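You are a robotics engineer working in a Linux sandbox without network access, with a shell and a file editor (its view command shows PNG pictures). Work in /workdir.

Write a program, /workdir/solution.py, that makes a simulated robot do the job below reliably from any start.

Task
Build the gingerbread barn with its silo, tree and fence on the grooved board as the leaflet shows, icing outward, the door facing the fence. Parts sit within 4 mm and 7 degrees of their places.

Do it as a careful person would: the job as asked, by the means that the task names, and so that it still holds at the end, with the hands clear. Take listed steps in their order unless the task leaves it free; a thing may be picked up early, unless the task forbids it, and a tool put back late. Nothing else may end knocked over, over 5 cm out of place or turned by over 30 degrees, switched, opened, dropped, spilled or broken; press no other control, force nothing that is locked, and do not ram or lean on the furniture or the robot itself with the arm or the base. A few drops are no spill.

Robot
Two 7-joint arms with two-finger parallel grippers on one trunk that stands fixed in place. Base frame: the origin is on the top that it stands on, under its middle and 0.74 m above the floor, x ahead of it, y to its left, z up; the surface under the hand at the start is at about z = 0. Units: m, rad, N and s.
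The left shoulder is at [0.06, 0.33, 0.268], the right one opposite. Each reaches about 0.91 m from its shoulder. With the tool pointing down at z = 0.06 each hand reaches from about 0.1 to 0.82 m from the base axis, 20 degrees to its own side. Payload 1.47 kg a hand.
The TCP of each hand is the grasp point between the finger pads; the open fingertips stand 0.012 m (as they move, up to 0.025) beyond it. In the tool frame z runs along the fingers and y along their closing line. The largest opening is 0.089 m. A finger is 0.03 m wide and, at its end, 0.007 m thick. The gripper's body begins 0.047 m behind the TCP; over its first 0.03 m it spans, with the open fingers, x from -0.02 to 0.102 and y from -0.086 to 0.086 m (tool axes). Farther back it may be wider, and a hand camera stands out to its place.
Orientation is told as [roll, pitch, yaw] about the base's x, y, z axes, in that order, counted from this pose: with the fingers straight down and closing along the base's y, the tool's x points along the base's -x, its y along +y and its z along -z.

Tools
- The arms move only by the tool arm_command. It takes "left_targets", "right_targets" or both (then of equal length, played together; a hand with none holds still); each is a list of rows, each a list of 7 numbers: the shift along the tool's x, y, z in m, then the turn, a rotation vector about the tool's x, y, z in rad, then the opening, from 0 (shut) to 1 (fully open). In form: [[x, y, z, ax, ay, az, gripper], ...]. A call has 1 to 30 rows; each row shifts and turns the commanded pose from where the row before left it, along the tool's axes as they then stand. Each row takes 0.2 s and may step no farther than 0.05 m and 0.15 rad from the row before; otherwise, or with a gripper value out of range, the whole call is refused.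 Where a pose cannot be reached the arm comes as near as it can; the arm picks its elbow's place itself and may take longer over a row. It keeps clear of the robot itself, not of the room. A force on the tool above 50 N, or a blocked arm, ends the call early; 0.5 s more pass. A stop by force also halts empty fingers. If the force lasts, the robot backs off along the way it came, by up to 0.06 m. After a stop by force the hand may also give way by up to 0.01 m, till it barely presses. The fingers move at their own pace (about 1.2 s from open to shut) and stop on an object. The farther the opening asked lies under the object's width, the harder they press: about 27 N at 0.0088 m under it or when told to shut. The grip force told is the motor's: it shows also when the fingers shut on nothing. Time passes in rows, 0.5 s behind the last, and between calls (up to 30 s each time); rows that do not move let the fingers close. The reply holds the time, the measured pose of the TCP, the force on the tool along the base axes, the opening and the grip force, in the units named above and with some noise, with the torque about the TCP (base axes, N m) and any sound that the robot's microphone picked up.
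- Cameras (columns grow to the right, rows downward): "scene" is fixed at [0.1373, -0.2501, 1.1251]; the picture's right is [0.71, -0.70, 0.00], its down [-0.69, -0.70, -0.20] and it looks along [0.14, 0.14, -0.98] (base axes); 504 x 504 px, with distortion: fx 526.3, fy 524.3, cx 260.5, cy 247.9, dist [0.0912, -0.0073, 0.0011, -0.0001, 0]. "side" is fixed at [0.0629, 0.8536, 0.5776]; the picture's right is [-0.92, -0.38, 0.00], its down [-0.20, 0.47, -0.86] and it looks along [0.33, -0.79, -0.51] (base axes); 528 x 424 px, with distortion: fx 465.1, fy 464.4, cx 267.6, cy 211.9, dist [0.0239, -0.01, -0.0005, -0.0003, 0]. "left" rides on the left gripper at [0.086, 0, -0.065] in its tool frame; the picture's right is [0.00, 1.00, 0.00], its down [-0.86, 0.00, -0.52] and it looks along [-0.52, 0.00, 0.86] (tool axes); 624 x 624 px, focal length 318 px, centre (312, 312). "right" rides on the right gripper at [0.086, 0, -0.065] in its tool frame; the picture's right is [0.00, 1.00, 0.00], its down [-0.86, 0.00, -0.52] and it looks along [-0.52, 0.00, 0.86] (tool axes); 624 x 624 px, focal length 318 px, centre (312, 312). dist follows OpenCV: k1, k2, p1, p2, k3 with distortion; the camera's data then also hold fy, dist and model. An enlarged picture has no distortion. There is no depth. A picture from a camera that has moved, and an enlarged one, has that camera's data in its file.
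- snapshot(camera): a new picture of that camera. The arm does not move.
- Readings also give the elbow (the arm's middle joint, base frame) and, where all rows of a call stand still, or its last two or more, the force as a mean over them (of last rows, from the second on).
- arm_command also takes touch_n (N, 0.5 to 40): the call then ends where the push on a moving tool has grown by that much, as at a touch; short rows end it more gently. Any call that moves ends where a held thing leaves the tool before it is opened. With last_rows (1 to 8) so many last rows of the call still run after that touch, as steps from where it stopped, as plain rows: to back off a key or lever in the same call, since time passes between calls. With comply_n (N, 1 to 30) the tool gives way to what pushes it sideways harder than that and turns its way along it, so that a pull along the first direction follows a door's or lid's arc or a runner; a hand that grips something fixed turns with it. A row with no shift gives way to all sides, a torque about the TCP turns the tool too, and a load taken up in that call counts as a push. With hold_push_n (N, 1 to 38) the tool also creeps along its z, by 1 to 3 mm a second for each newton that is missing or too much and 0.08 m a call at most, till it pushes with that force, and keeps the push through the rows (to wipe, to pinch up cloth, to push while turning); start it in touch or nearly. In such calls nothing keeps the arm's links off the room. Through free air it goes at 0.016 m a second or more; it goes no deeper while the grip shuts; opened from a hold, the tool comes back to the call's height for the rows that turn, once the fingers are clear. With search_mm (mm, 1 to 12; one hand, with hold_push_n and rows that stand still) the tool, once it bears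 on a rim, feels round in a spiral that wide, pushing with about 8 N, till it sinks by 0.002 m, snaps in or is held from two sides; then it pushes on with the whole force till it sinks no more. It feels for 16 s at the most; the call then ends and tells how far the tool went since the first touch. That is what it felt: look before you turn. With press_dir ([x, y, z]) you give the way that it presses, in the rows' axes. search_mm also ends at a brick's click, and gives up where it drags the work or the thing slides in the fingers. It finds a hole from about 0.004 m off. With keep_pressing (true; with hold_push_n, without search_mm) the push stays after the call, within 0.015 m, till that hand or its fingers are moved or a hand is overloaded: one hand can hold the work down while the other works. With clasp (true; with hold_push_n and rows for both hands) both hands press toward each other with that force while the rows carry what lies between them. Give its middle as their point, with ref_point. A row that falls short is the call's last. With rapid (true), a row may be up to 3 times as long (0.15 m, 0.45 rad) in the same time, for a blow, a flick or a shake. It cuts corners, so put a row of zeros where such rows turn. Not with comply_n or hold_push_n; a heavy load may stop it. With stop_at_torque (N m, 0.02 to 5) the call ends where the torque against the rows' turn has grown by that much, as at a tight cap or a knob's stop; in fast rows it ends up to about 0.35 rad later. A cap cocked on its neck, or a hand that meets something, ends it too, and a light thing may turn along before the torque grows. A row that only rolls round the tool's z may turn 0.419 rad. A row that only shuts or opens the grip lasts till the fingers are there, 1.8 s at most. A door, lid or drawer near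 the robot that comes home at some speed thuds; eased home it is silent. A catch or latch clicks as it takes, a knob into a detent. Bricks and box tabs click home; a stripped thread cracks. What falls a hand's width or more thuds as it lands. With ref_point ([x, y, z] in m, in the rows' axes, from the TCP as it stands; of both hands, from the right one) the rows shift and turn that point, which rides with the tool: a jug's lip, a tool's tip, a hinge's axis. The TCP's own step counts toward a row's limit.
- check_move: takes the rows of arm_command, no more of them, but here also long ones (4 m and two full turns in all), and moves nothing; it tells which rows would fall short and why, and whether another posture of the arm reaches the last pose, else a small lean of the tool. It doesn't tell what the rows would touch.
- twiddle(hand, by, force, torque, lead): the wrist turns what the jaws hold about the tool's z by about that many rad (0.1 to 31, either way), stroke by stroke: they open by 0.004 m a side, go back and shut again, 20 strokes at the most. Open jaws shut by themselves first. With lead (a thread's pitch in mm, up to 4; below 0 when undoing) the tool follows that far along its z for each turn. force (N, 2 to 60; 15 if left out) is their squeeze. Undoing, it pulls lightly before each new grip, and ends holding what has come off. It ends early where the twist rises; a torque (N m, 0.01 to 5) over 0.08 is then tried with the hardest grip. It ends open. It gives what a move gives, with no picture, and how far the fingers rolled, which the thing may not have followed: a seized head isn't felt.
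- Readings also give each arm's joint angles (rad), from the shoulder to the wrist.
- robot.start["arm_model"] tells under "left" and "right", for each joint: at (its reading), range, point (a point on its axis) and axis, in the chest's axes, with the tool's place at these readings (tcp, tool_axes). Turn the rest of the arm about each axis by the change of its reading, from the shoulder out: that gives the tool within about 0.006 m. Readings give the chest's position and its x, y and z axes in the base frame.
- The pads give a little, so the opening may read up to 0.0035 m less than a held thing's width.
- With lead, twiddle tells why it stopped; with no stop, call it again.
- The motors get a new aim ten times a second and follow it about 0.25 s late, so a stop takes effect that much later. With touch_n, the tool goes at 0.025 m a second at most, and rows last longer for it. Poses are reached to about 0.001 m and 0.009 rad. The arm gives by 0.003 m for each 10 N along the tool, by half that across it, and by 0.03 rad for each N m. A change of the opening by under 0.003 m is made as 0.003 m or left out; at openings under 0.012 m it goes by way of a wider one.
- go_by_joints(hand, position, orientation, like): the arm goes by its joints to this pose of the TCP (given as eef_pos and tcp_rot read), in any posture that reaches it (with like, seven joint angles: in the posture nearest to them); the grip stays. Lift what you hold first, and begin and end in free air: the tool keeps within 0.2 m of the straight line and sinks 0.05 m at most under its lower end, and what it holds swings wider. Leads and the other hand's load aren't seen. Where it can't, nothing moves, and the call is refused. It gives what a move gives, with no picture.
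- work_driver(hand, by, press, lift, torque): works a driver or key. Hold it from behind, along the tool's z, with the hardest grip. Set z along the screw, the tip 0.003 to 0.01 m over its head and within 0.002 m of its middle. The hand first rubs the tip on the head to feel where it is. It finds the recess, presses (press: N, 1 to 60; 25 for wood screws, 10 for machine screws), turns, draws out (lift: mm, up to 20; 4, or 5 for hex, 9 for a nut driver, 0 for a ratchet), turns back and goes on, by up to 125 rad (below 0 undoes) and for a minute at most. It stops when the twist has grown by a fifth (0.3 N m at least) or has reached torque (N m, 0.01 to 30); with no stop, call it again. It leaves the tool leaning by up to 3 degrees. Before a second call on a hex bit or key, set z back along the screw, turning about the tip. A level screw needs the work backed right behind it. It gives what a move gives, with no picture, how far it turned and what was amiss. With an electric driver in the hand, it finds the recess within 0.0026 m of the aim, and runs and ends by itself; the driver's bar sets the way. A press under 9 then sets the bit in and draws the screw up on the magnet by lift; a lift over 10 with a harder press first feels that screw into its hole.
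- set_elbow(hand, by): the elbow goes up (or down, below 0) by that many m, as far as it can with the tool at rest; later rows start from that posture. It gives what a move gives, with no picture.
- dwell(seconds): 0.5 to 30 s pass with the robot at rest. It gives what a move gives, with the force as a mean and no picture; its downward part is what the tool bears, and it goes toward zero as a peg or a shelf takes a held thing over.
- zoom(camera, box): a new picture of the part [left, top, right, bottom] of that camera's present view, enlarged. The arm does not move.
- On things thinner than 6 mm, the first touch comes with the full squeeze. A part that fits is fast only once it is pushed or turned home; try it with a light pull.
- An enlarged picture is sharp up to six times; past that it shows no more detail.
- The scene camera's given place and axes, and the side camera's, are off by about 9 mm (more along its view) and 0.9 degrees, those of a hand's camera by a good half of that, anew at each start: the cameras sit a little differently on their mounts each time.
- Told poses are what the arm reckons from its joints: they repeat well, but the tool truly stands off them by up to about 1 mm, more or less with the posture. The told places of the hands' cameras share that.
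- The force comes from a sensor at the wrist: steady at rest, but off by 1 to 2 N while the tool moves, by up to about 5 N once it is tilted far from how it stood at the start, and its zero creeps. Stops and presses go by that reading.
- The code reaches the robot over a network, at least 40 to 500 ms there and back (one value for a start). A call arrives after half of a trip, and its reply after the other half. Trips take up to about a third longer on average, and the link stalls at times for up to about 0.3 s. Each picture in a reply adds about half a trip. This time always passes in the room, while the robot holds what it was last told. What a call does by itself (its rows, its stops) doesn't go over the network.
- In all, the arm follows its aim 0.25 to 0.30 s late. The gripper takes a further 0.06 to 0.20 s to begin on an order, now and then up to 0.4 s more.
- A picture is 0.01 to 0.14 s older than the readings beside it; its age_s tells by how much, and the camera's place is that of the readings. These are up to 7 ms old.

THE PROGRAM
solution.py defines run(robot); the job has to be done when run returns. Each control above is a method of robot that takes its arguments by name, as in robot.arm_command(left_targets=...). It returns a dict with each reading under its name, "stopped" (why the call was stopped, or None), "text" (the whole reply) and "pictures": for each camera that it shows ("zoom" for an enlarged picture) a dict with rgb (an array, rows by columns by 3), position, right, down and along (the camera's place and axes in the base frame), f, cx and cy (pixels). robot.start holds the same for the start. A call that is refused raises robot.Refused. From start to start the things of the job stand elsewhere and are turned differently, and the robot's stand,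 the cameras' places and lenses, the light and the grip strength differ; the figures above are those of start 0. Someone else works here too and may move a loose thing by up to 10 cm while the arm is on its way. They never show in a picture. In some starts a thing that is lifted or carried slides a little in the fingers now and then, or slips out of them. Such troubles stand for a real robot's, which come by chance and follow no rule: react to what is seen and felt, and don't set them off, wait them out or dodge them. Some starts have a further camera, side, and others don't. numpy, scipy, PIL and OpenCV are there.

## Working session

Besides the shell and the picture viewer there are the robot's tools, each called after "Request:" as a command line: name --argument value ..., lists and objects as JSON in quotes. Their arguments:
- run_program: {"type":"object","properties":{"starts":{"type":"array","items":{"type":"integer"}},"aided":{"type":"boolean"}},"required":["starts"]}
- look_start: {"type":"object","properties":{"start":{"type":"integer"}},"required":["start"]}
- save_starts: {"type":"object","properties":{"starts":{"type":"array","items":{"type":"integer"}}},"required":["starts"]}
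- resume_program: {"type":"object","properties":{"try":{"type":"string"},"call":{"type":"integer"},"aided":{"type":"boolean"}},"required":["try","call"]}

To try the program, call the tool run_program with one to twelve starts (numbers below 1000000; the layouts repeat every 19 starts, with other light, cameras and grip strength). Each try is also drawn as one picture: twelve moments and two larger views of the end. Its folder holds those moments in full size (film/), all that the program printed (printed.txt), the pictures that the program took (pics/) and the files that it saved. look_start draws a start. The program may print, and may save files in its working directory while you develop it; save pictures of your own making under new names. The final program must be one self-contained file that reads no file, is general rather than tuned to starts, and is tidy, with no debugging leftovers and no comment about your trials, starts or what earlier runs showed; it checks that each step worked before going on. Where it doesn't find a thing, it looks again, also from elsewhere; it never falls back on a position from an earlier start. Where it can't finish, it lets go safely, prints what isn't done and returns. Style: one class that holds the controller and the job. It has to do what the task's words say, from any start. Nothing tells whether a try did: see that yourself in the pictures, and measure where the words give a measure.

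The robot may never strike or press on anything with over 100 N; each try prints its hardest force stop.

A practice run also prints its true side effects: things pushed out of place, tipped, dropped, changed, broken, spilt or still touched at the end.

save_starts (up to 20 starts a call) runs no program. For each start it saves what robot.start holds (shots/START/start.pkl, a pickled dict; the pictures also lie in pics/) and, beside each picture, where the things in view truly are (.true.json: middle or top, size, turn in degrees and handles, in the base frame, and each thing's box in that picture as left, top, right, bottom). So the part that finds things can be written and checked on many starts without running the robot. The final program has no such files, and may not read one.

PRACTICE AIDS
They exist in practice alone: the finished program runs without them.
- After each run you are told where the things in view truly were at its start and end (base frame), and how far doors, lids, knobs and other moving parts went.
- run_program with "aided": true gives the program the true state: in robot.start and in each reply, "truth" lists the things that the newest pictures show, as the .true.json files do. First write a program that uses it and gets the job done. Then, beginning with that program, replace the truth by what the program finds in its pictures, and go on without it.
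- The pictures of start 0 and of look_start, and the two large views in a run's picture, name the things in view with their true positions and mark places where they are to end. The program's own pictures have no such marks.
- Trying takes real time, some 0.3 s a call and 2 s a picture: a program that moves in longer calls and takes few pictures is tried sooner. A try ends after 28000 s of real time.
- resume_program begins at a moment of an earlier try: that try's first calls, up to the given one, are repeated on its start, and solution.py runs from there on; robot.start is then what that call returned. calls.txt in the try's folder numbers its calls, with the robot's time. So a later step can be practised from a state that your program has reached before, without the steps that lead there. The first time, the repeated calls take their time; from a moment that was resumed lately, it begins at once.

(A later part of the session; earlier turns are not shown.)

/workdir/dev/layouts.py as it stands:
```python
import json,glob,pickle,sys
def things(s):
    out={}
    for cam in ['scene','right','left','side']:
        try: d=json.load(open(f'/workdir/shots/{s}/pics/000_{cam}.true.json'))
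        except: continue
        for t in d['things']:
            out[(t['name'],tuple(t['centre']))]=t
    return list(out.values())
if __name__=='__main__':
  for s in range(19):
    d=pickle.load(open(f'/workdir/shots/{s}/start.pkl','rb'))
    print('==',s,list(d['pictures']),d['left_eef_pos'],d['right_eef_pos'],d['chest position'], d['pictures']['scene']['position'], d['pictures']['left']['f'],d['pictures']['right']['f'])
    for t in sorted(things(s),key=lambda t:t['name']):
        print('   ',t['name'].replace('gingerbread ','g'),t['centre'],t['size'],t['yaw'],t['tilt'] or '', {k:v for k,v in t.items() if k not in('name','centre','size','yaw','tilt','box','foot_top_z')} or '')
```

```bash
cd /workdir; python3 dev/layouts.py | tail -n +188 | grep -v -E "gfence|gtree|gwall|gable"
cat > dev/mont.py <<'E'
import sys,cv2,numpy as np
def mont(files,out,cols,size=None):
    ims=[cv2.imread(f) if isinstance(f,str) else f for f in files]
    ims=[i for i in ims if i is not None]
    if size: ims=[cv2.resize(i,(size,int(size*i.shape[0]/i.shape[1])),interpolation=cv2.INTER_AREA if size<i.shape[1] else cv2.INTER_CUBIC) for i in ims]
    h=max(i.shape[0] for i in ims); w=max(i.shape[1] for i in ims)
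    rows=(len(ims)+cols-1)//cols
    M=np.zeros((rows*h,cols*w,3),np.uint8)
    for k,i in enumerate(ims):
        M[k//cols*h:k//cols*h+i.shape[0],k%cols*w:k%cols*w+i.shape[1]]=i
    cv2.imwrite(out,M)
if __name__=='__main__':
    mont(sys.argv[4:],sys.argv[1],int(sys.argv[2]),int(sys.argv[3]) or None)
E
python3 dev/mont.py /tmp/m1.png 4 0 $(for s in 0 1 2 3 4 5 6 7 8 9 10 11; do echo shots/$s/pics/000_scene.png; done)
python3 dev/mont.py /tmp/m2.png 4 0 $(for s in 12 13 14 15 16 17 18; do echo shots/$s/pics/000_scene.png; done)
```

```text
== 11 ['scene', 'right', 'left', 'side'] [0.14, 0.7225, 0.324] [0.3886, -0.0476, 0.2891] [0.0, -0.0, 0.268] [0.2032 0.4227 1.1441] 317.8 317.8
    biscuit rest [0.199, -0.096, 0.009] [0.1, 0.136, 0.018] -112.0  
    candy dome [0.36, -0.026, 0.015] [0.04, 0.04, 0.03] 126.0  
    candy rest [0.292, 0.548, 0.01] [0.08, 0.036, 0.019] -64.0  
    gleaflet [0.573, 0.185, 0.133] [0.42, 0.193, 0.265] -88.0  
    groof [0.17, 0.579, 0.012] [0.069, 0.118, 0.024] 138.0  
    groof [0.249, -0.252, 0.012] [0.069, 0.118, 0.024] -54.0  
    gsilo [0.405, 0.055, 0.043] [0.038, 0.038, 0.086] -108.0  
    grooved cake board [0.235, 0.149, 0.01] [0.23, 0.184, 0.02] -81.0  
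    mixing bowl [0.535, -0.35, 0.058] [0.246, 0.24, 0.116] -90.0  
    peppermint stick [0.292, 0.548, 0.02] [0.012, 0.012, 0.112] -154.0 90 
== 12 ['scene', 'right', 'left', 'side'] [0.4108, 0.3384, 0.3019] [0.3882, -0.0519, 0.3071] [0.0, -0.0, 0.2682] [0.0952 0.0066 1.0709] 317.8 317.8
    biscuit rest [0.369, 0.375, 0.009] [0.1, 0.136, 0.018] -93.0  
    biscuit rest [0.295, -0.08, 0.009] [0.1, 0.136, 0.018] -81.0  
    candy dome [0.432, -0.029, 0.015] [0.04, 0.04, 0.03] -114.0  
    candy rest [0.313, 0.518, 0.01] [0.08, 0.036, 0.019] -66.0  
    gleaflet [0.628, 0.203, 0.133] [0.42, 0.193, 0.265] -92.0  
    groof [0.207, 0.144, 0.012] [0.069, 0.118, 0.024] 41.0  
    groof [0.266, -0.259, 0.012] [0.069, 0.118, 0.024] -172.0  
    gsilo [0.422, -0.268, 0.043] [0.038, 0.038, 0.086] 120.0  
    grooved cake board [0.401, 0.165, 0.01] [0.23, 0.184, 0.02] -96.0  
    peppermint stick [0.313, 0.518, 0.02] [0.012, 0.012, 0.112] -156.0 90 
== 13 ['scene', 'right', 'left', 'side'] [0.421, 0.4832, 0.2379] [0.4625, 0.0163, 0.3259] [-0.0001, -0.0, 0.268] [0.0474 0.0961 1.0633] 317.8 317.8
    biscuit rest [0.248, 0.403, 0.009] [0.1, 0.136, 0.018] -89.0  
    candy dome [0.376, -0.004, 0.015] [0.04, 0.04, 0.03] -27.0  
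    candy rest [0.492, 0.471, 0.01] [0.08, 0.036, 0.019] -85.0  
    enamel dough pan [0.585, 0.7, 0.038] [0.244, 0.238, 0.076] -90.0  
    gleaflet [0.629, 0.19, 0.133] [0.42, 0.193, 0.265] -88.0  
    groof [0.249, 0.562, 0.012] [0.069, 0.118, 0.024] 54.0  
    groof [0.381, -0.123, 0.012] [0.069, 0.118, 0.024] -161.0  
    gsilo [0.372, -0.229, 0.043] [0.038, 0.038, 0.086] 100.0  
    grooved cake board [0.359, 0.217, 0.01] [0.23, 0.184, 0.02] -172.0  
    peppermint stick [0.492, 0.471, 0.02] [0.012, 0.012, 0.112] -175.0 90 
== 14 ['scene', 'right', 'left', 'side'] [0.0933, 0.7293, 0.3384] [0.5016, -0.0299, 0.3362] [0.0, 0.0002, 0.2681] [0.4182 0.0061 1.0991] 317.8 317.8
    biscuit rest [0.26, -0.034, 0.009] [0.1, 0.136, 0.018] -96.0  
    candy dome [0.416, 0.002, 0.015] [0.04, 0.04, 0.03] 24.0  
    candy rest [0.308, 0.608, 0.01] [0.08, 0.036, 0.019] -59.0  
    gleaflet [0.554, 0.271, 0.133] [0.42, 0.193, 0.265] -96.0  
    groof [0.144, 0.566, 0.012] [0.069, 0.118, 0.024] 165.0  
    groof [0.05, -0.199, 0.012] [0.069, 0.118, 0.024] -47.0  
    gsilo [0.303, -0.185, 0.043] [0.038, 0.038, 0.086] 7.0  
    grooved cake board [0.252, 0.194, 0.01] [0.23, 0.184, 0.02] 165.0  
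    mixing bowl [0.535, -0.3, 0.058] [0.246, 0.24, 0.116] -90.0  
    peppermint stick [0.308, 0.608, 0.02] [0.012, 0.012, 0.112] -149.0 90 
== 15 ['scene', 'right', 'left', 'side'] [0.3992, 0.3131, 0.2665] [0.3866, -0.0619, 0.3099] [0.0, 0.0002, 0.2679] [0.0377 0.1857 1.1035] 317.8 317.8
    biscuit rest [0.396, 0.377, 0.009] [0.1, 0.136, 0.018] -90.0  
    biscuit rest [0.218, -0.049, 0.009] [0.1, 0.136, 0.018] -97.0  
    candy dome [0.381, -0.051, 0.015] [0.04, 0.04, 0.03] 172.0  
    candy rest [0.303, 0.555, 0.01] [0.08, 0.036, 0.019] -110.0  
    gleaflet [0.608, 0.193, 0.133] [0.42, 0.193, 0.265] -95.0  
    groof [0.2, 0.548, 0.012] [0.069, 0.118, 0.024] -20.0  
    groof [0.347, -0.271, 0.012] [0.069, 0.118, 0.024] 63.0  
    gsilo [0.456, -0.114, 0.043] [0.038, 0.038, 0.086] -152.0  
    grooved cake board [0.288, 0.147, 0.01] [0.23, 0.184, 0.02] -93.0  
    peppermint stick [0.303, 0.555, 0.02] [0.012, 0.012, 0.112] 160.0 90 
== 16 ['scene', 'right', 'left', 'side'] [0.3738, 0.1165, 0.3365] [0.4052, -0.2225, 0.2936] [0.0001, 0.0001, 0.2679] [-0.0973  0.0203  1.0837] 317.8 317.8
    biscuit rest [0.305, -0.171, 0.009] [0.1, 0.136, 0.018] -90.0  
    biscuit rest [0.375, 0.243, 0.009] [0.1, 0.136, 0.018] -83.0  
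    candy dome [0.444, -0.136, 0.015] [0.04, 0.04, 0.03] 47.0  
    gleaflet [0.62, 0.127, 0.133] [0.42, 0.193, 0.265] -85.0  
    groof [0.255, 0.418, 0.012] [0.069, 0.118, 0.024] 25.0  
    groof [0.292, -0.439, 0.012] [0.069, 0.118, 0.024] 174.0  
    gsilo [0.267, -0.266, 0.043] [0.038, 0.038, 0.086] -97.0  
    grooved cake board [0.253, 0.035, 0.01] [0.23, 0.184, 0.02] 163.0  
    mixing bowl [0.585, -0.45, 0.058] [0.246, 0.24, 0.116] -90.0  
    peppermint stick [0.377, 0.447, 0.02] [0.012, 0.012, 0.112] -178.0 90 
== 17 ['scene', 'right', 'left', 'side'] [0.4185, 0.1974, 0.2862] [0.445, -0.233, 0.2702] [0.0001, 0.0, 0.2681] [-0.1003 -0.0858  1.1246] 317.8 317.8
    biscuit rest [0.287, -0.128, 0.009] [0.1, 0.136, 0.018] -115.0  
    biscuit rest [0.277, 0.28, 0.009] [0.1, 0.136, 0.018] -70.0  
    candy dome [0.411, -0.12, 0.015] [0.04, 0.04, 0.03] 7.0  
    gleaflet [0.602, 0.057, 0.133] [0.42, 0.193, 0.265] -86.0  
    groof [0.188, 0.558, 0.012] [0.069, 0.118, 0.024] -174.0  
    groof [0.36, -0.317, 0.012] [0.069, 0.118, 0.024] 136.0  
    gsilo [0.367, -0.446, 0.043] [0.038, 0.038, 0.086] 80.0  
    grooved cake board [0.213, 0.078, 0.01] [0.23, 0.184, 0.02] -5.0  
    mixing bowl [0.585, -0.4, 0.058] [0.246, 0.24, 0.116] -90.0  
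    peppermint stick [0.413, 0.513, 0.02] [0.012, 0.012, 0.112] -155.0 90 
== 18 ['scene', 'right', 'left', 'side'] [0.4005, 0.2323, 0.3379] [0.3813, -0.0886, 0.3394] [0.0001, -0.0001, 0.2678] [0.0334 0.0996 1.1227] 317.8 317.8
    biscuit rest [0.37, -0.071, 0.009] [0.1, 0.136, 0.018] -104.0  
    biscuit rest [0.372, 0.376, 0.009] [0.1, 0.136, 0.018] -80.0  
    candy dome [0.158, -0.132, 0.015] [0.04, 0.04, 0.03] -168.0  
    gleaflet [0.576, 0.124, 0.133] [0.42, 0.193, 0.265] -88.0  
    groof [0.055, 0.221, 0.012] [0.069, 0.118, 0.024] -89.0  
    groof [0.345, -0.272, 0.012] [0.069, 0.118, 0.024] 179.0  
    gsilo [0.239, -0.021, 0.043] [0.038, 0.038, 0.086] -130.0  
    grooved cake board [0.308, 0.144, 0.01] [0.23, 0.184, 0.02] -84.0  
    mixing bowl [0.585, -0.35, 0.058] [0.246, 0.24, 0.116] -90.0  
    peppermint stick [0.336, 0.523, 0.02] [0.012, 0.012, 0.112] 162.0 90 
```

View /tmp/m1.png

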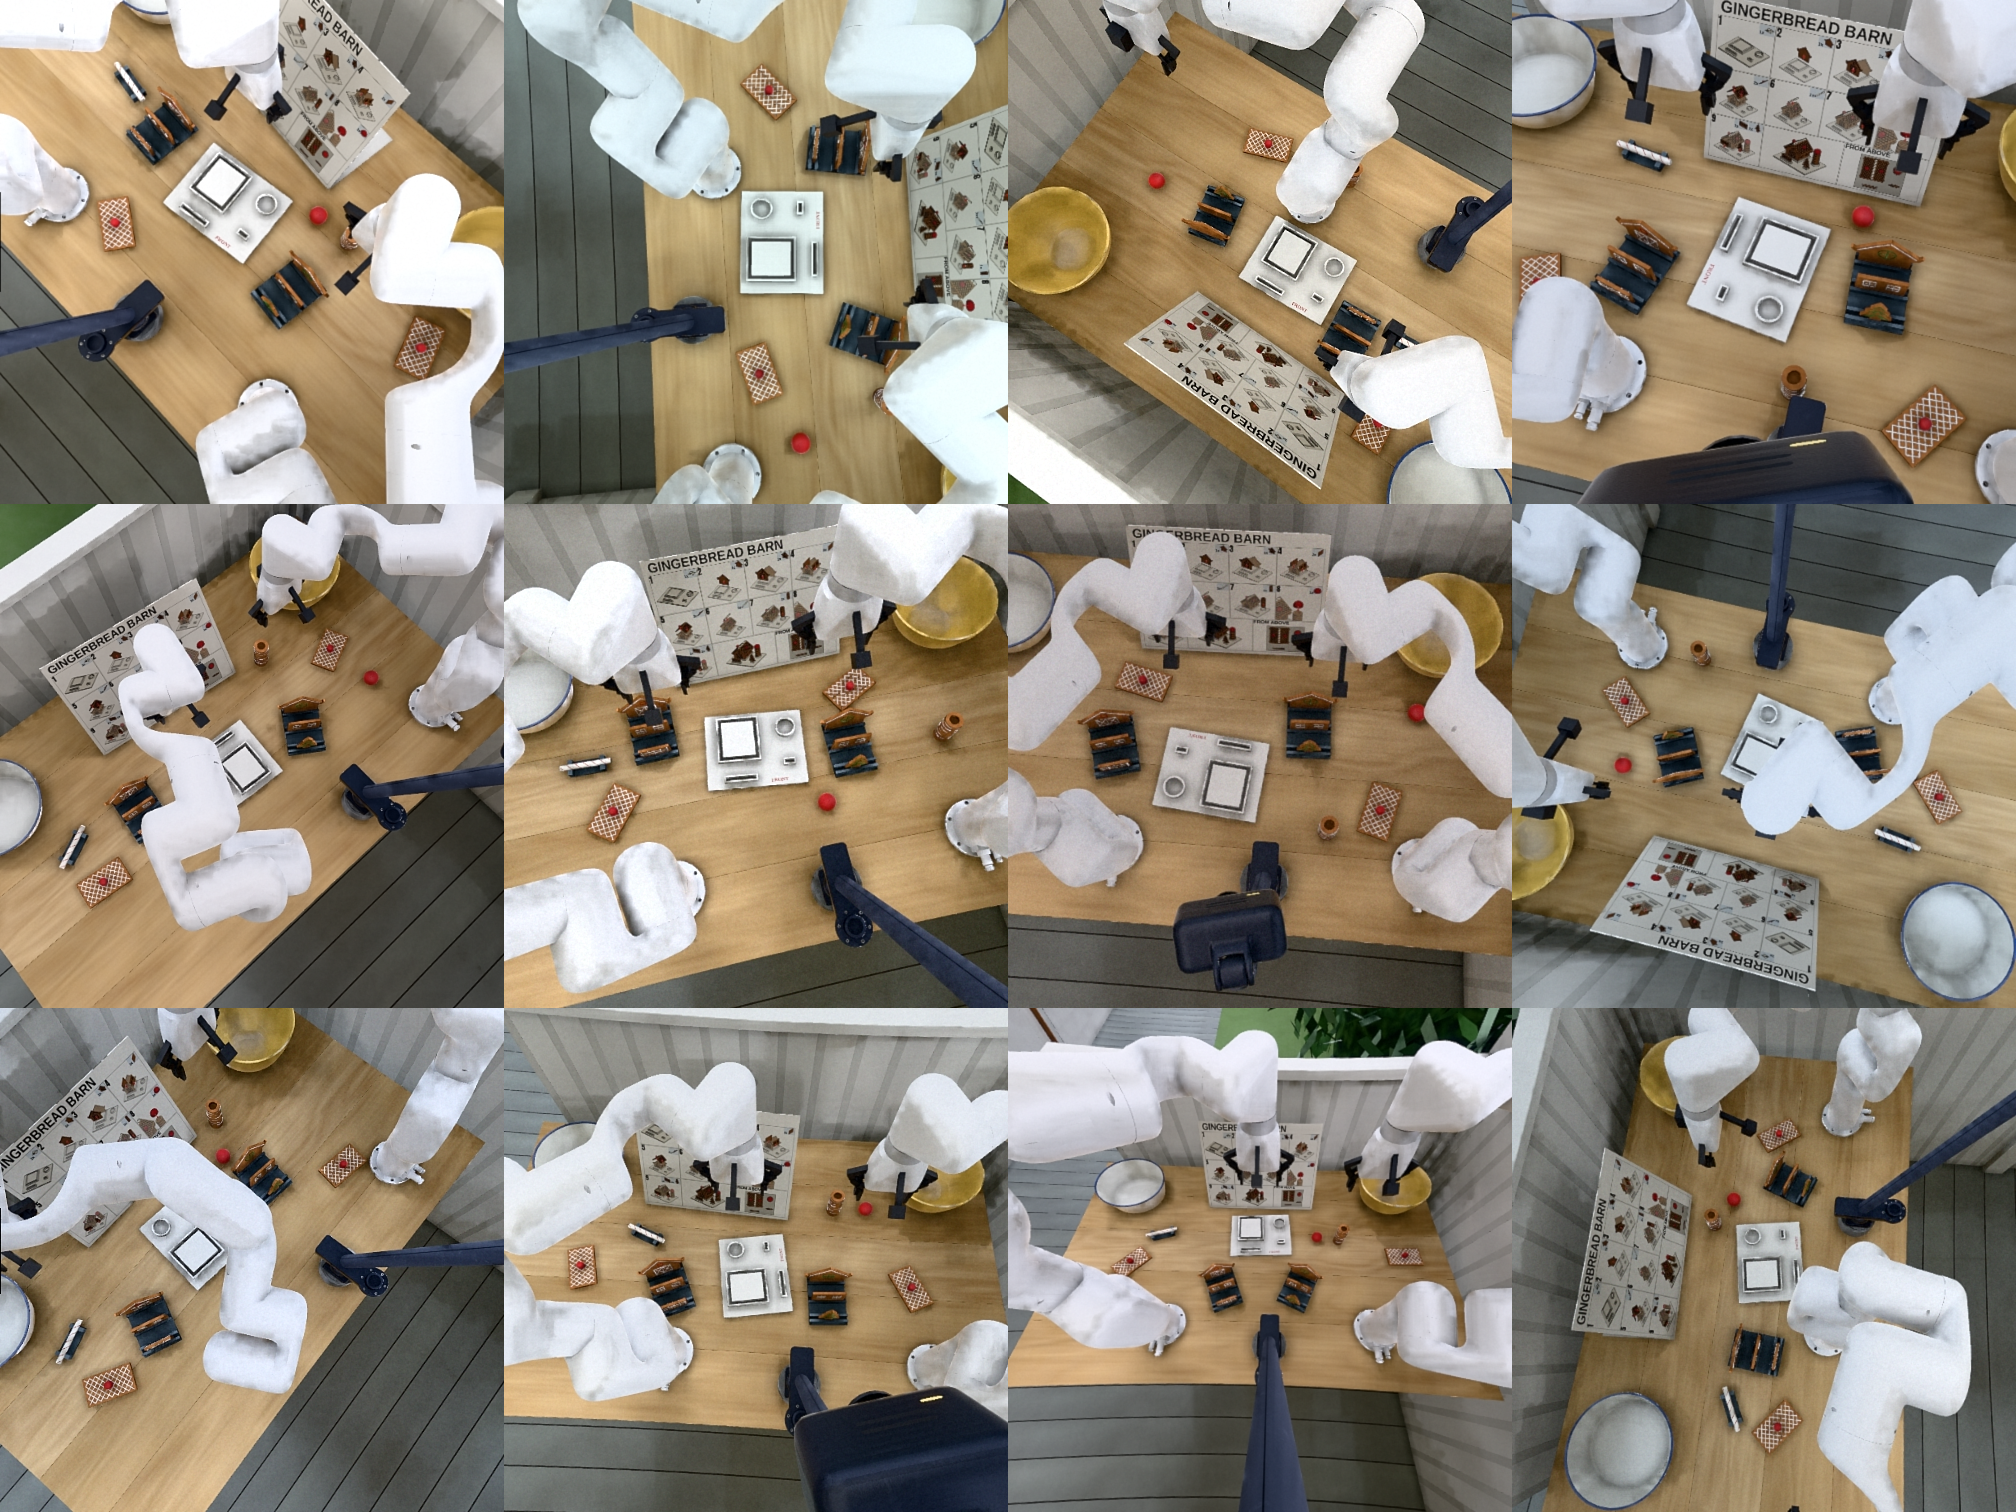

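View /tmp/m2.png

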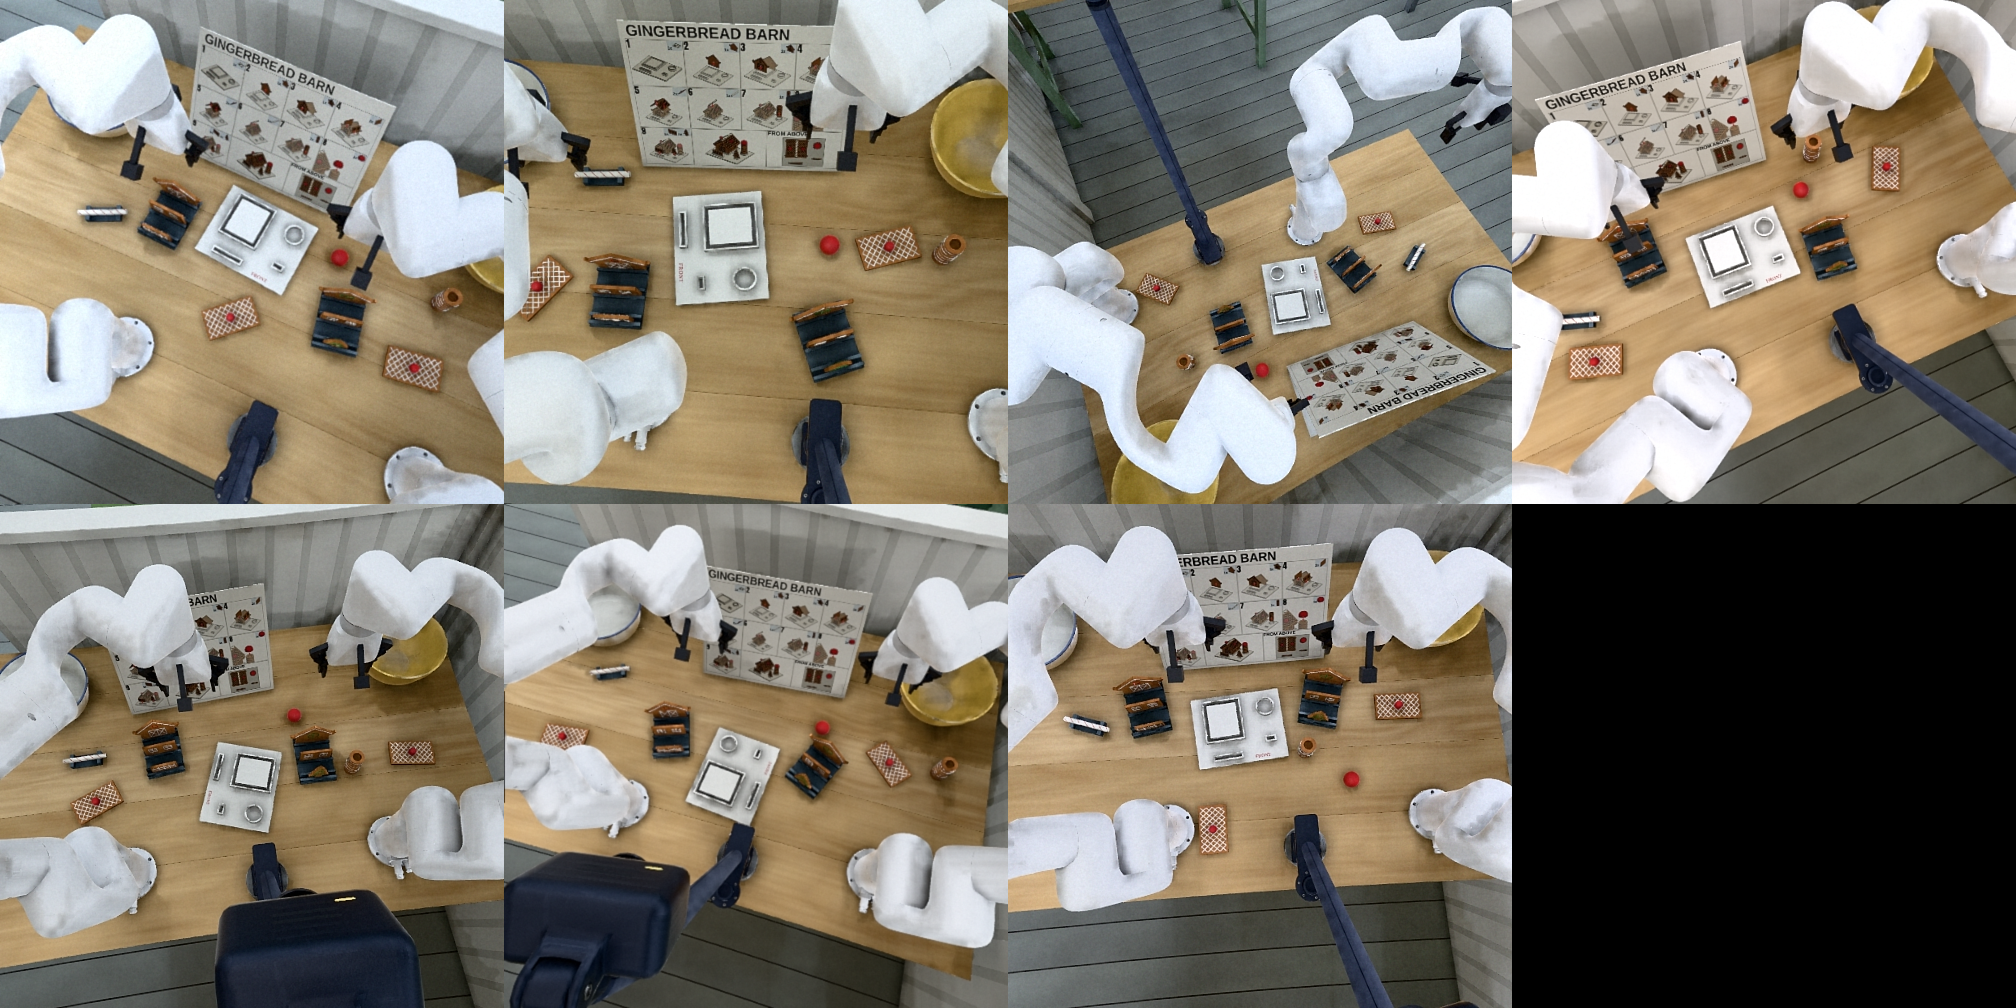

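```bash
cd /workdir; cat > dev/base.py <<'E'
import numpy as np, cv2, pickle, time
from scipy.spatial.transform import Rotation as Rot
R0=np.diag([-1.,1,-1])
def rot(rpy): return Rot.from_euler('xyz',rpy).as_matrix()@R0
class B:
    def __init__(s,robot):
        s.r=robot; s.last=robot.start; s.n=0
        s.cmd={h:s.pose(h) for h in('left','right')}
        s.g={'left':1.,'right':1.}
    def pose(s,h): return np.array(s.last[h+'_eef_pos']),rot(s.last[h+'_tcp_rot'])
    def rows(s,h,p,R,g=None,step=0.04,ang=0.13):
        p0,Ra=s.cmd[h]; p=np.array(p,float)
        g=s.g[h] if g is None else g
        rv=Rot.from_matrix(Ra.T@R).as_rotvec()
        n=max(1,int(np.ceil(max(np.linalg.norm(p-p0)/step,np.linalg.norm(rv)/ang))))
        out=[];Rc=Ra
        for i in range(n):
            out.append([float(v) for v in (*(Rc.T@(p-p0)/n),*(rv/n),g)]); Rc=Rc@Rot.from_rotvec(rv/n).as_matrix()
        return out
    def move(s,h,p,R=None,g=None,step=0.04,**kw):
        R=s.cmd[h][1] if R is None else R
        rows=s.rows(h,p,R,g,step)
        for i in range(0,len(rows),30):
            s.last=s.r.arm_command(**{h+'_targets':rows[i:i+30]},**kw)
            if s.last['stopped']: print('stopped',s.last['stopped']); break
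        if g is not None: s.g[h]=g
        s.cmd[h]=(np.array(p,float),R) if not s.last['stopped'] else s.pose(h)
        pm,Rm=s.pose(h)
        print(h,'to',np.round(p,4),'err mm',np.round((pm-p)*1000,2),'deg',np.round(np.degrees(Rot.from_matrix(Rm@R.T).as_rotvec()),2),'t',s.last['t'],'pics',list(s.last['pictures']))
        return s.last
    def save(s,name,pic):
        cv2.imwrite(name+'.png',pic['rgb'][...,::-1]); pickle.dump(pic,open(name+'.pkl','wb'))
    def snap(s,cam,name):
        r=s.r.snapshot(camera=cam); s.save(name,r['pictures'][cam]); return r
    def zoom(s,cam,box,name):
        r=s.r.zoom(camera=cam,box=[int(b) for b in box]); s.save(name,r['pictures']['zoom']); return r
E
cat dev/base.py > solution.py; cat >> solution.py <<'E'
def run(robot):
    b=B(robot)
    print(robot.start.get('truth'))
    r=b.move('right',[0.35,-0.35,0.35],rot([0,0,0]))
    print(r['text'])
    r=b.move('left',[0.42,0.113,0.30],rot([0,-0.35,0]))
    print(r['text'])
    b.snap('left','leaf')
    r=b.snap('scene','scene')
    r=b.zoom('left',[0,0,624,624],'z_all')
    print(r['text'],{k:v for k,v in r['pictures']['zoom'].items() if k!='rgb'},r['pictures']['zoom']['rgb'].shape)
    b.move('left',[0.33,0.113,0.33],rot([0,-0.25,0]))
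    b.snap('left','leaf2')
    for i,bx in enumerate([[100,100,320,320],[300,100,520,320],[100,260,320,480],[300,260,520,480]]):
        r=b.zoom('left',bx,f'z_{i}')
    print(r['text'],{k:v for k,v in r['pictures']['zoom'].items() if k!='rgb'},r['pictures']['zoom']['rgb'].shape)
E
```

```text
(no output)
```

Request:
run_program --starts '[0]' --aided true

```text
start 0: the program ran to its end; ended at 5 s after 11 calls; force stops 0; side effects: none; picture: runs/003_start0/film.png
truly, at the start (base frame, m): grooved cake board middle [0.315, 0.054, 0.01], turned -83.0 degrees; door gable middle [0.377, 0.279, 0.055], turned -94.0 degrees; window gable middle [0.317, -0.193, 0.055], turned -96.0 degrees; gingerbread wall middle [0.325, 0.282, 0.034], turned -94.0 degrees; gingerbread roof middle [0.103, 0.193, 0.012], turned -34.0 degrees; gingerbread wall middle [0.265, -0.187, 0.034], turned -96.0 degrees; gingerbread roof middle [0.378, -0.464, 0.012], turned -71.0 degrees; peppermint stick middle [0.353, 0.419, 0.02], turned 170.0 degrees; gingerbread silo middle [0.439, -0.202, 0.043], turned -44.0 degrees; candy dome middle [0.434, -0.113, 0.015], turned -171.0 degrees; gingerbread tree middle [0.214, -0.181, 0.044], turned -96.0 degrees; gingerbread fence middle [0.274, 0.286, 0.025], turned -94.0 degrees; gingerbread leaflet middle [0.614, 0.113, 0.133], turned -96.0 degrees; biscuit rest middle [0.265, -0.187, 0.009], turned -96.0 degrees; biscuit rest middle [0.325, 0.282, 0.009], turned -94.0 degrees; mixing bowl middle [0.585, -0.45, 0.058], turned -90.0 degrees
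truly, at the end (base frame, m): grooved cake board middle [0.315, 0.054, 0.01], turned -83.0 degrees; door gable middle [0.377, 0.279, 0.055], turned -94.0 degrees; window gable middle [0.317, -0.193, 0.055], turned -96.0 degrees; gingerbread wall middle [0.325, 0.282, 0.034], turned -94.0 degrees; gingerbread roof middle [0.103, 0.193, 0.012], turned -34.0 degrees; gingerbread wall middle [0.265, -0.187, 0.034], turned -96.0 degrees; gingerbread roof middle [0.378, -0.464, 0.012], turned -71.0 degrees; peppermint stick middle [0.353, 0.419, 0.02], turned 170.0 degrees; gingerbread silo middle [0.439, -0.202, 0.043], turned -44.0 degrees; candy dome middle [0.434, -0.113, 0.015], turned -171.0 degrees; gingerbread tree middle [0.214, -0.181, 0.044], turned -96.0 degrees; gingerbread fence middle [0.274, 0.286, 0.025], turned -94.0 degrees; biscuit rest middle [0.325, 0.282, 0.009], turned -94.0 degrees; gingerbread leaflet middle [0.614, 0.113, 0.133], turned -96.0 degrees; biscuit rest middle [0.265, -0.187, 0.009], turned -96.0 degrees; mixing bowl middle [0.585, -0.45, 0.058], turned -90.0 degrees
0.246, 0.24, 0.116], 'yaw': -90.0, 'tilt': 0, 'foot_top_z': [0.0, 0.116]}]
right to [ 0.35 -0.35  0.35] err mm [-0.5  0.3  0.5] deg [ 0.17 -0.23  0.  ] t 1.2 pics []
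t: 1.2
left_eef_pos: [0.452, 0.0994, 0.241]
left_tcp_rot: [0.0, 0.0, 0.0]
left_contact_force: [0.1, 0.0, 0.1]
left_moment: [0.0, 0.01, 0.01]
left_opening: 0.0889
left_grasp_force: 0.1
left_joint angles: [0.471, -0.056, 0.059, 2.066, 0.003, 1.131, -2.613]
left_elbow: [0.09, 0.311, 0.5642]
right_eef_pos: [0.3495, -0.3497, 0.3505]
right_tcp_rot: [0.003, -0.004, 0.0]
right_contact_force: [0.3, -0.3, 0.3]
right_moment: [0.03, 0.05, 0.01]
right_opening: 0.0889
right_grasp_force: 0.0
right_joint angles: [1.108, -0.963, -0.661, 2.208, -0.538, 1.747, -2.557]
right_elbow: [-0.008, -0.538, 0.4689]
right joints allow a turn about the tool's z of: [6.283, -1.396]
chest position: [-0.0, -0.0001, 0.2681]
chest axes: [[1.0, 0.0, 0.0], [0.0, 1.0, 0.0], [0.0, 0.0, 1.0]]
left to [0.42  0.113 0.3  ] err mm [-0.4 -0.2 -0.2] deg [-0.11 -0.06  0.08] t 2.5 pics []
t: 2.5
left_eef_pos: [0.4196, 0.1128, 0.2998]
left_tcp_rot: [-0.002, -0.351, 0.002]
left_contact_force: [-0.1, -0.4, -0.1]
left_moment: [0.07, -0.02, 0.01]
left_opening: 0.0889
left_grasp_force: 0.0
left_joint angles: [0.478, -0.422, 0.136, 2.342, -0.176, 0.937, -2.443]
left_elbow: [-0.008, 0.3569, 0.5571]
right_eef_pos: [0.3497, -0.3496, 0.3501]
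right_tcp_rot: [0.0, 0.0, 0.0]
right_contact_force: [0.3, -0.1, 0.1]
right_moment: [0.01, 0.05, 0.01]
right_opening: 0.0889
right_grasp_force: 0.0
right_joint angles: [1.11, -0.958, -0.661, 2.206, -0.536, 1.749, -2.557]
right_elbow: [-0.007, -0.5381, 0.47]
left joints allow a turn about the tool's z of: [0.698, -6.283]
chest position: [-0.0, -0.0001, 0.2681]
chest axes: [[1.0, 0.0001, 0.0], [-0.0001, 1.0, 0.0], [0.0, 0.0, 1.0]]
1.00 times; it has an f, cx and cy of its own {'position': array([0.3167, 0.1135, 0.3313]), 'right': array([-3.e-04,  1.e+00, -1.e-04]), 'down': array([6.268e-01, 3.000e-04, 7.792e-01]), 'along': array([ 7.792e-01,  1.000e-04, -6.268e-01]), 'f': 317.8, 'cx': 312.0, 'cy': 312.0, 'age_s': 0.03} (624, 624, 3)
left to [0.33  0.113 0.33 ] err mm [-0.6  0.6 -0.1] deg [ 0.   -0.29  0.11] t 4.1 pics []
2.84 times; it has an f, cx and cy of its own {'position': array([0.2302, 0.114 , 0.3716]), 'right': array([-1.1e-03,  1.0e+00,  5.0e-04]), 'down': array([7.001e-01, 4.000e-04, 7.141e-01]), 'along': array([ 0.7141,  0.0011, -0.7001]), 'f': 901.3, 'cx': 34.0, 'cy': 147.5, 'age_s': 0.022} (624, 624, 3)
```

```bash
cd /workdir; ls -R runs/003_start0; cat runs/003_start0/calls.txt; head -c 1500 runs/003_start0/printed.txt
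```

```text
runs/003_start0:
calls.txt
film
film.png
leaf.pkl
leaf.png
leaf2.pkl
leaf2.png
pics
printed.txt
scene.pkl
scene.png
solution.py
z_0.pkl
z_0.png
z_1.pkl
z_1.png
z_2.pkl
z_2.png
z_3.pkl
z_3.png
z_all.pkl
z_all.png

runs/003_start0/film:
00_0s.png
01_0s.png
02_0s.png
03_3s.png
04_3s.png
05_3s.png
06_3s.png
07_3s.png
08_3s.png
09_5s.png
10_5s.png
11_5s.png

runs/003_start0/pics:
000_left.json
000_left.png
000_right.json
000_right.png
000_scene.json
000_scene.png
000_side.json
000_side.png
003_left.json
003_left.png
004_scene.json
004_scene.png
005_zoom.json
005_zoom.png
007_left.json
007_left.png
008_zoom.json
008_zoom.png
009_zoom.json
009_zoom.png
010_zoom.json
010_zoom.png
011_zoom.json
011_zoom.png
1 1.2 s arm_command
2 2.5 s arm_command
3 2.6 s snapshot
4 2.7 s snapshot
5 2.9 s zoom
6 4.1 s arm_command
7 4.2 s snapshot
8 4.3 s zoom
9 4.4 s zoom
10 4.5 s zoom
11 4.7 s zoom
[{'name': 'grooved cake board', 'centre': [0.315, 0.054, 0.01], 'size': [0.23, 0.184, 0.02], 'yaw': -83.0, 'tilt': 0, 'foot_top_z': [0.0, 0.02]}, {'name': 'door gable', 'centre': [0.377, 0.279, 0.055], 'size': [0.126, 0.007, 0.098], 'yaw': -94.0, 'tilt': 0, 'foot_top_z': [0.006, 0.104]}, {'name': 'window gable', 'centre': [0.317, -0.193, 0.055], 'size': [0.126, 0.007, 0.098], 'yaw': -96.0, 'tilt': 0, 'foot_top_z': [0.006, 0.104]}, {'name': 'gingerbread wall', 'centre': [0.325, 0.282, 0.034], 'size': [0.086, 0.007, 0.056], 'yaw': -94.0, 'tilt': 0, 'foot_top_z': [0.006, 0.062]}, {'name': 'gingerbread roof', 'centre': [0.103, 0.193, 0.012], 'size': [0.069, 0.118, 0.024], 'yaw': -34.0, 'tilt': 0, 'foot_top_z': [0.0, 0.025]}, {'name': 'gingerbread wall', 'centre': [0.265, -0.187, 0.034], 'size': [0.086, 0.007, 0.056], 'yaw': -96.0, 'tilt': 0, 'foot_top_z': [0.006, 0.062]}, {'name': 'gingerbread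 roof', 'centre': [0.378, -0.464, 0.012], 'size': [0.069, 0.118, 0.024], 'yaw': -71.0, 'tilt': 0, 'foot_top_z': [0.0, 0.025]}, {'name': 'peppermint stick', 'centre': [0.353, 0.419, 0.02], 'size': [0.012, 0.012, 0.112], 'yaw': 170.0, 'tilt': 90, 'foot_top_z': [0.014, 0.026]}, {'name': 'gingerbread silo', 'centre': [0.439, -0.202, 0.043], 'size': [0.038, 0.038, 0.086], 'yaw': -44.0, 'tilt': 0, 'foot_top_z': [0.0, 0.086]}, {'name': 'candy dome', 'centre': [0.434, -0.113, 0.015], 'size': [0.04, 0.04, 0.03], 'yaw': -171.0, 'tilt': 0, 'foot_top_z': [0.0, 0.031]}, {'name': 'gingerbread tree', 'cent
```

```bash
cd /workdir/runs/003_start0; python3 -c "
import cv2
ims=[cv2.imread(f)[::-1,::-1] for f in ['leaf.png','leaf2.png','z_3.png','z_2.png','z_1.png','z_0.png']]
import sys; sys.path.insert(0,'/workdir/dev')
from mont import mont
mont(ims,'/tmp/m1.png',2)"
```

```text
(no output)
```

View /tmp/m1.png

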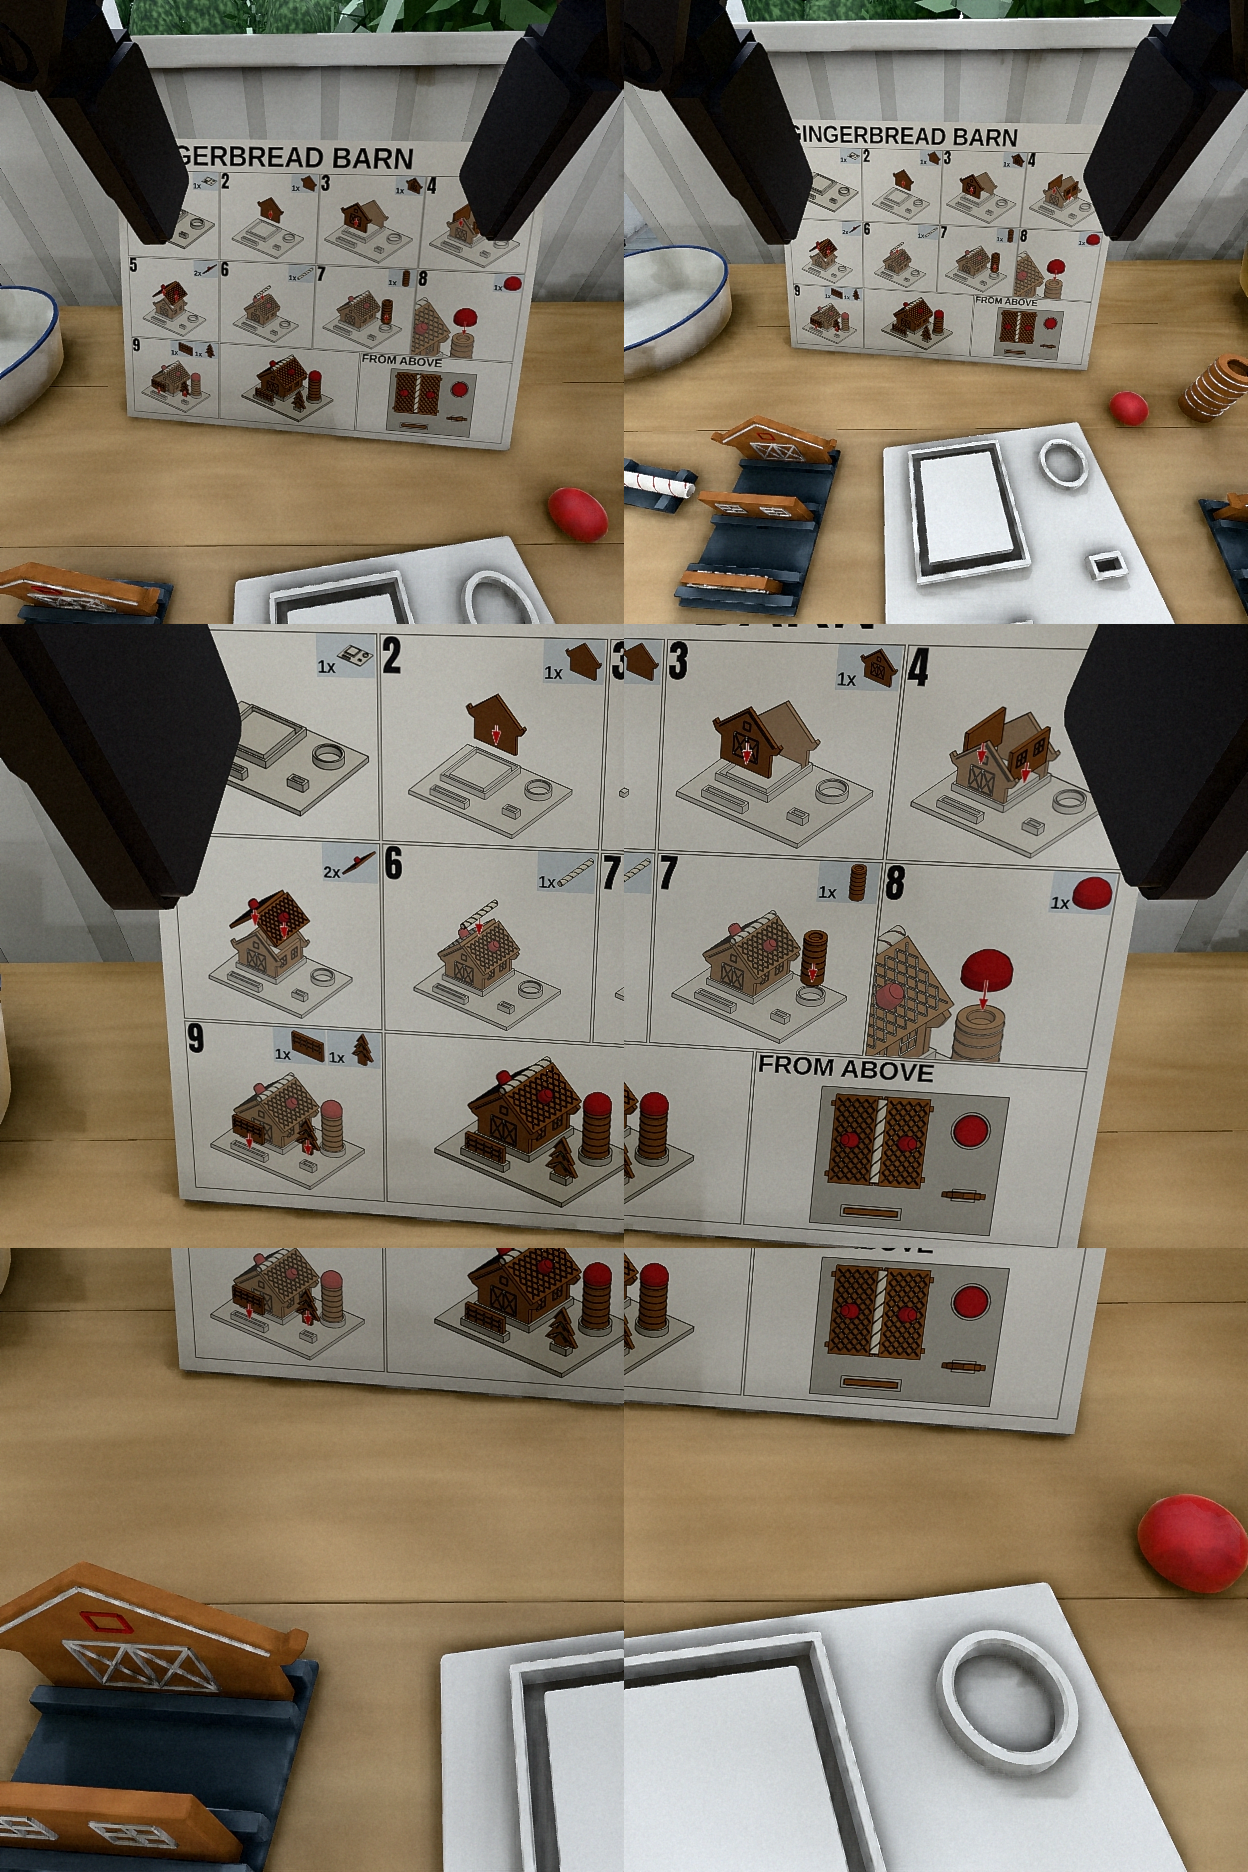

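View /workdir/runs/003_start0/film.png

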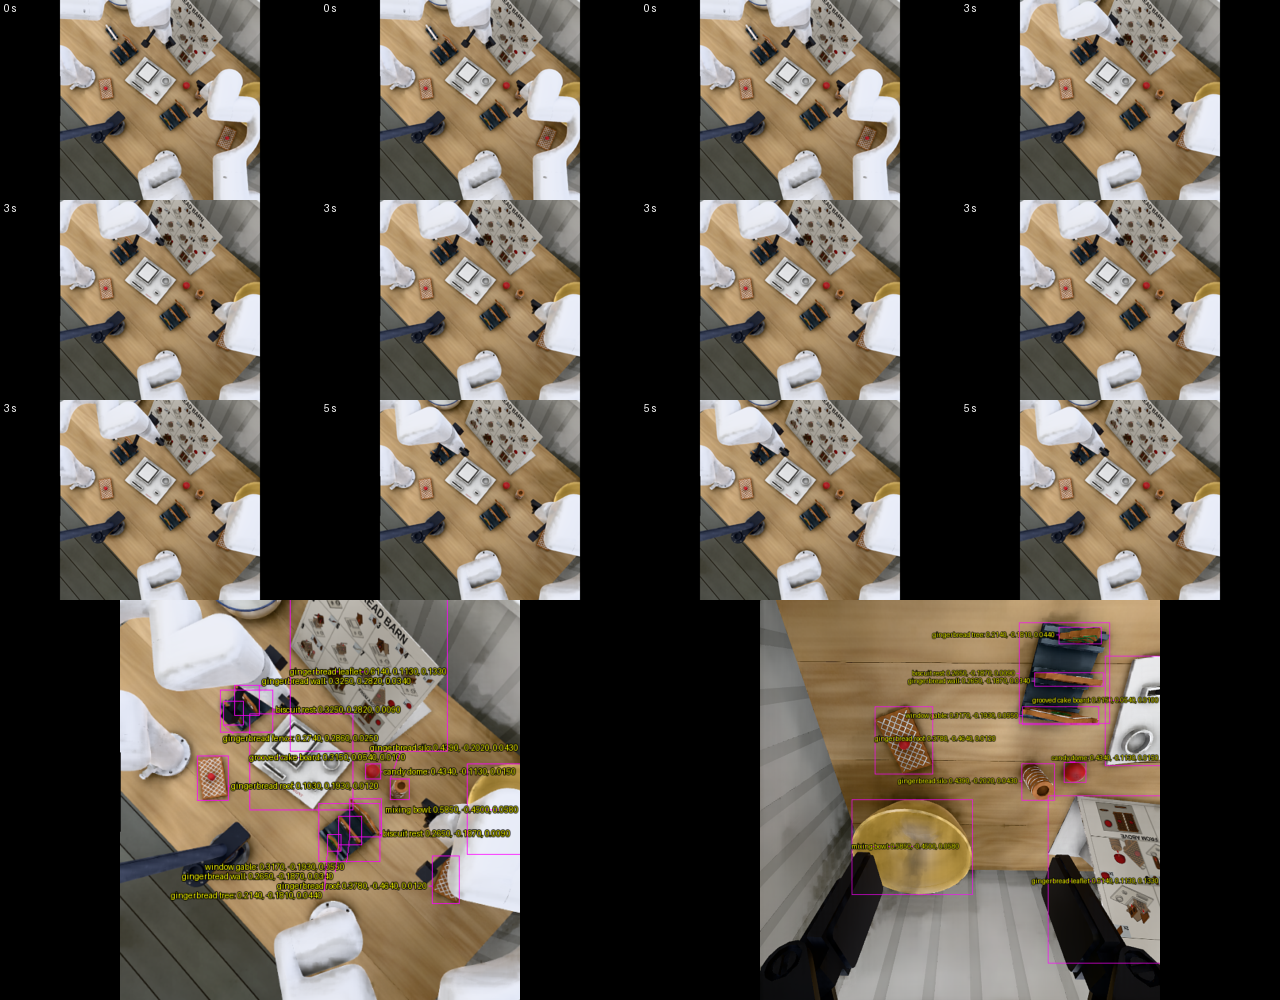

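```bash
cd /workdir; cat >> dev/base.py <<'E'
CAMP=np.array([0.086,0,-0.065])
def proj(pic,P):
    d=np.atleast_2d(P)-pic['position']; z=d@pic['along']
    return np.c_[pic['cx']+pic['f']*(d@pic['right'])/z,pic['cy']+pic['f']*(d@pic['down'])/z]
def view(b,h,target,dist,az,el,size,name,pitch=None):
    """camera at dist from target, looking along azimuth az (deg), el deg below the horizon"""
    target=np.array(target,float);az=np.radians(az);el=np.radians(el)
    d=np.array([np.cos(az)*np.cos(el),np.sin(az)*np.cos(el),-np.sin(el)])
    c=target-dist*d
    if pitch is None: pitch=np.clip(np.degrees(el)-75,-50,10)
    R=rot([0,np.radians(pitch),az])
    p=c-R@CAMP
    r=b.move(h,p,R)
    r=b.r.arm_command(**{h+'_targets':[[0,0,0,0,0,0,b.g[h]]]*2})
    pic=dict(position=c,right=R[:,1],down=R@np.array([-.8557,0,-.5176]),along=R@np.array([-.5176,0,.8557]),f=317.8,cx=312,cy=312)
    u,v=proj(pic,target)[0]; w=max(52,317.8*size/dist/2)
    u=np.clip(u,w,624-w);v=np.clip(v,w,624-w)
    return b.zoom(h,[u-w,v-w,u+w,v+w],name)
E
cat dev/base.py > solution.py; cat >> solution.py <<'E'
def run(robot):
    b=B(robot)
    b.move('right',[0.25,-0.45,0.35],rot([0,0,0]))
    # leaflet panels
    b.move('left',[0.42,0.113,0.30],rot([0,-0.35,0]),g=1)
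    for i,(u,v) in enumerate([(355,400),(255,400),(165,400),(455,320),(355,320),(255,320),(160,315),(455,245),(335,235),(195,225)]):
        b.zoom('left',[u-56,v-56,u+56,v+56],f'leaf{i}')
    c=[0.315,0.054,0.01]
    view(b,'left',c,0.33,0,88,0.30,'board0')
    view(b,'left',c,0.33,60,88,0.30,'board1')
    view(b,'left',c,0.33,-60,88,0.30,'board2')
    view(b,'left',c,0.35,-60,45,0.28,'board3')
    view(b,'left',c,0.35,0,45,0.28,'board4')
    view(b,'left',[0.377,0.279,0.055],0.33,-4,50,0.16,'dgable')
    view(b,'left',[0.325,0.282,0.04],0.33,-4,50,0.12,'wall')
    view(b,'left',[0.274,0.286,0.025],0.33,-4,55,0.12,'fence')
    view(b,'left',[0.325,0.282,0.04],0.33,-4,88,0.2,'rackL0')
    view(b,'left',[0.325,0.282,0.04],0.36,-94,40,0.2,'rackL1')
    view(b,'left',[0.353,0.419,0.02],0.3,-4,88,0.15,'stick0')
    view(b,'left',[0.353,0.419,0.02],0.3,-100,40,0.15,'stick1')
    view(b,'left',[0.353,0.419,0.02],0.3,-10,55,0.15,'stick2')
    b.move('left',[0.25,0.45,0.35],rot([0,0,0]))
    view(b,'right',[0.317,-0.193,0.055],0.33,-6,50,0.16,'wgable')
    view(b,'right',[0.214,-0.181,0.044],0.30,-6,55,0.12,'tree')
    view(b,'right',[0.265,-0.187,0.04],0.36,84,40,0.2,'rackR1')
    view(b,'right',[0.265,-0.187,0.04],0.33,-6,88,0.2,'rackR0')
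    view(b,'right',[0.439,-0.202,0.043],0.3,50,35,0.12,'silo0')
    view(b,'right',[0.439,-0.202,0.043],0.3,0,88,0.08,'silo1')
    view(b,'right',[0.434,-0.113,0.015],0.35,45,30,0.07,'dome0')
    view(b,'right',[0.434,-0.113,0.015],0.3,0,88,0.07,'dome1')
    view(b,'right',[0.378,-0.464,0.012],0.3,19,88,0.15,'roof0')
    view(b,'right',[0.378,-0.464,0.012],0.3,-71,30,0.15,'roof1')
    view(b,'right',[0.378,-0.464,0.012],0.3,-20,40,0.15,'roof2')
E
```

```text
(no output)
```

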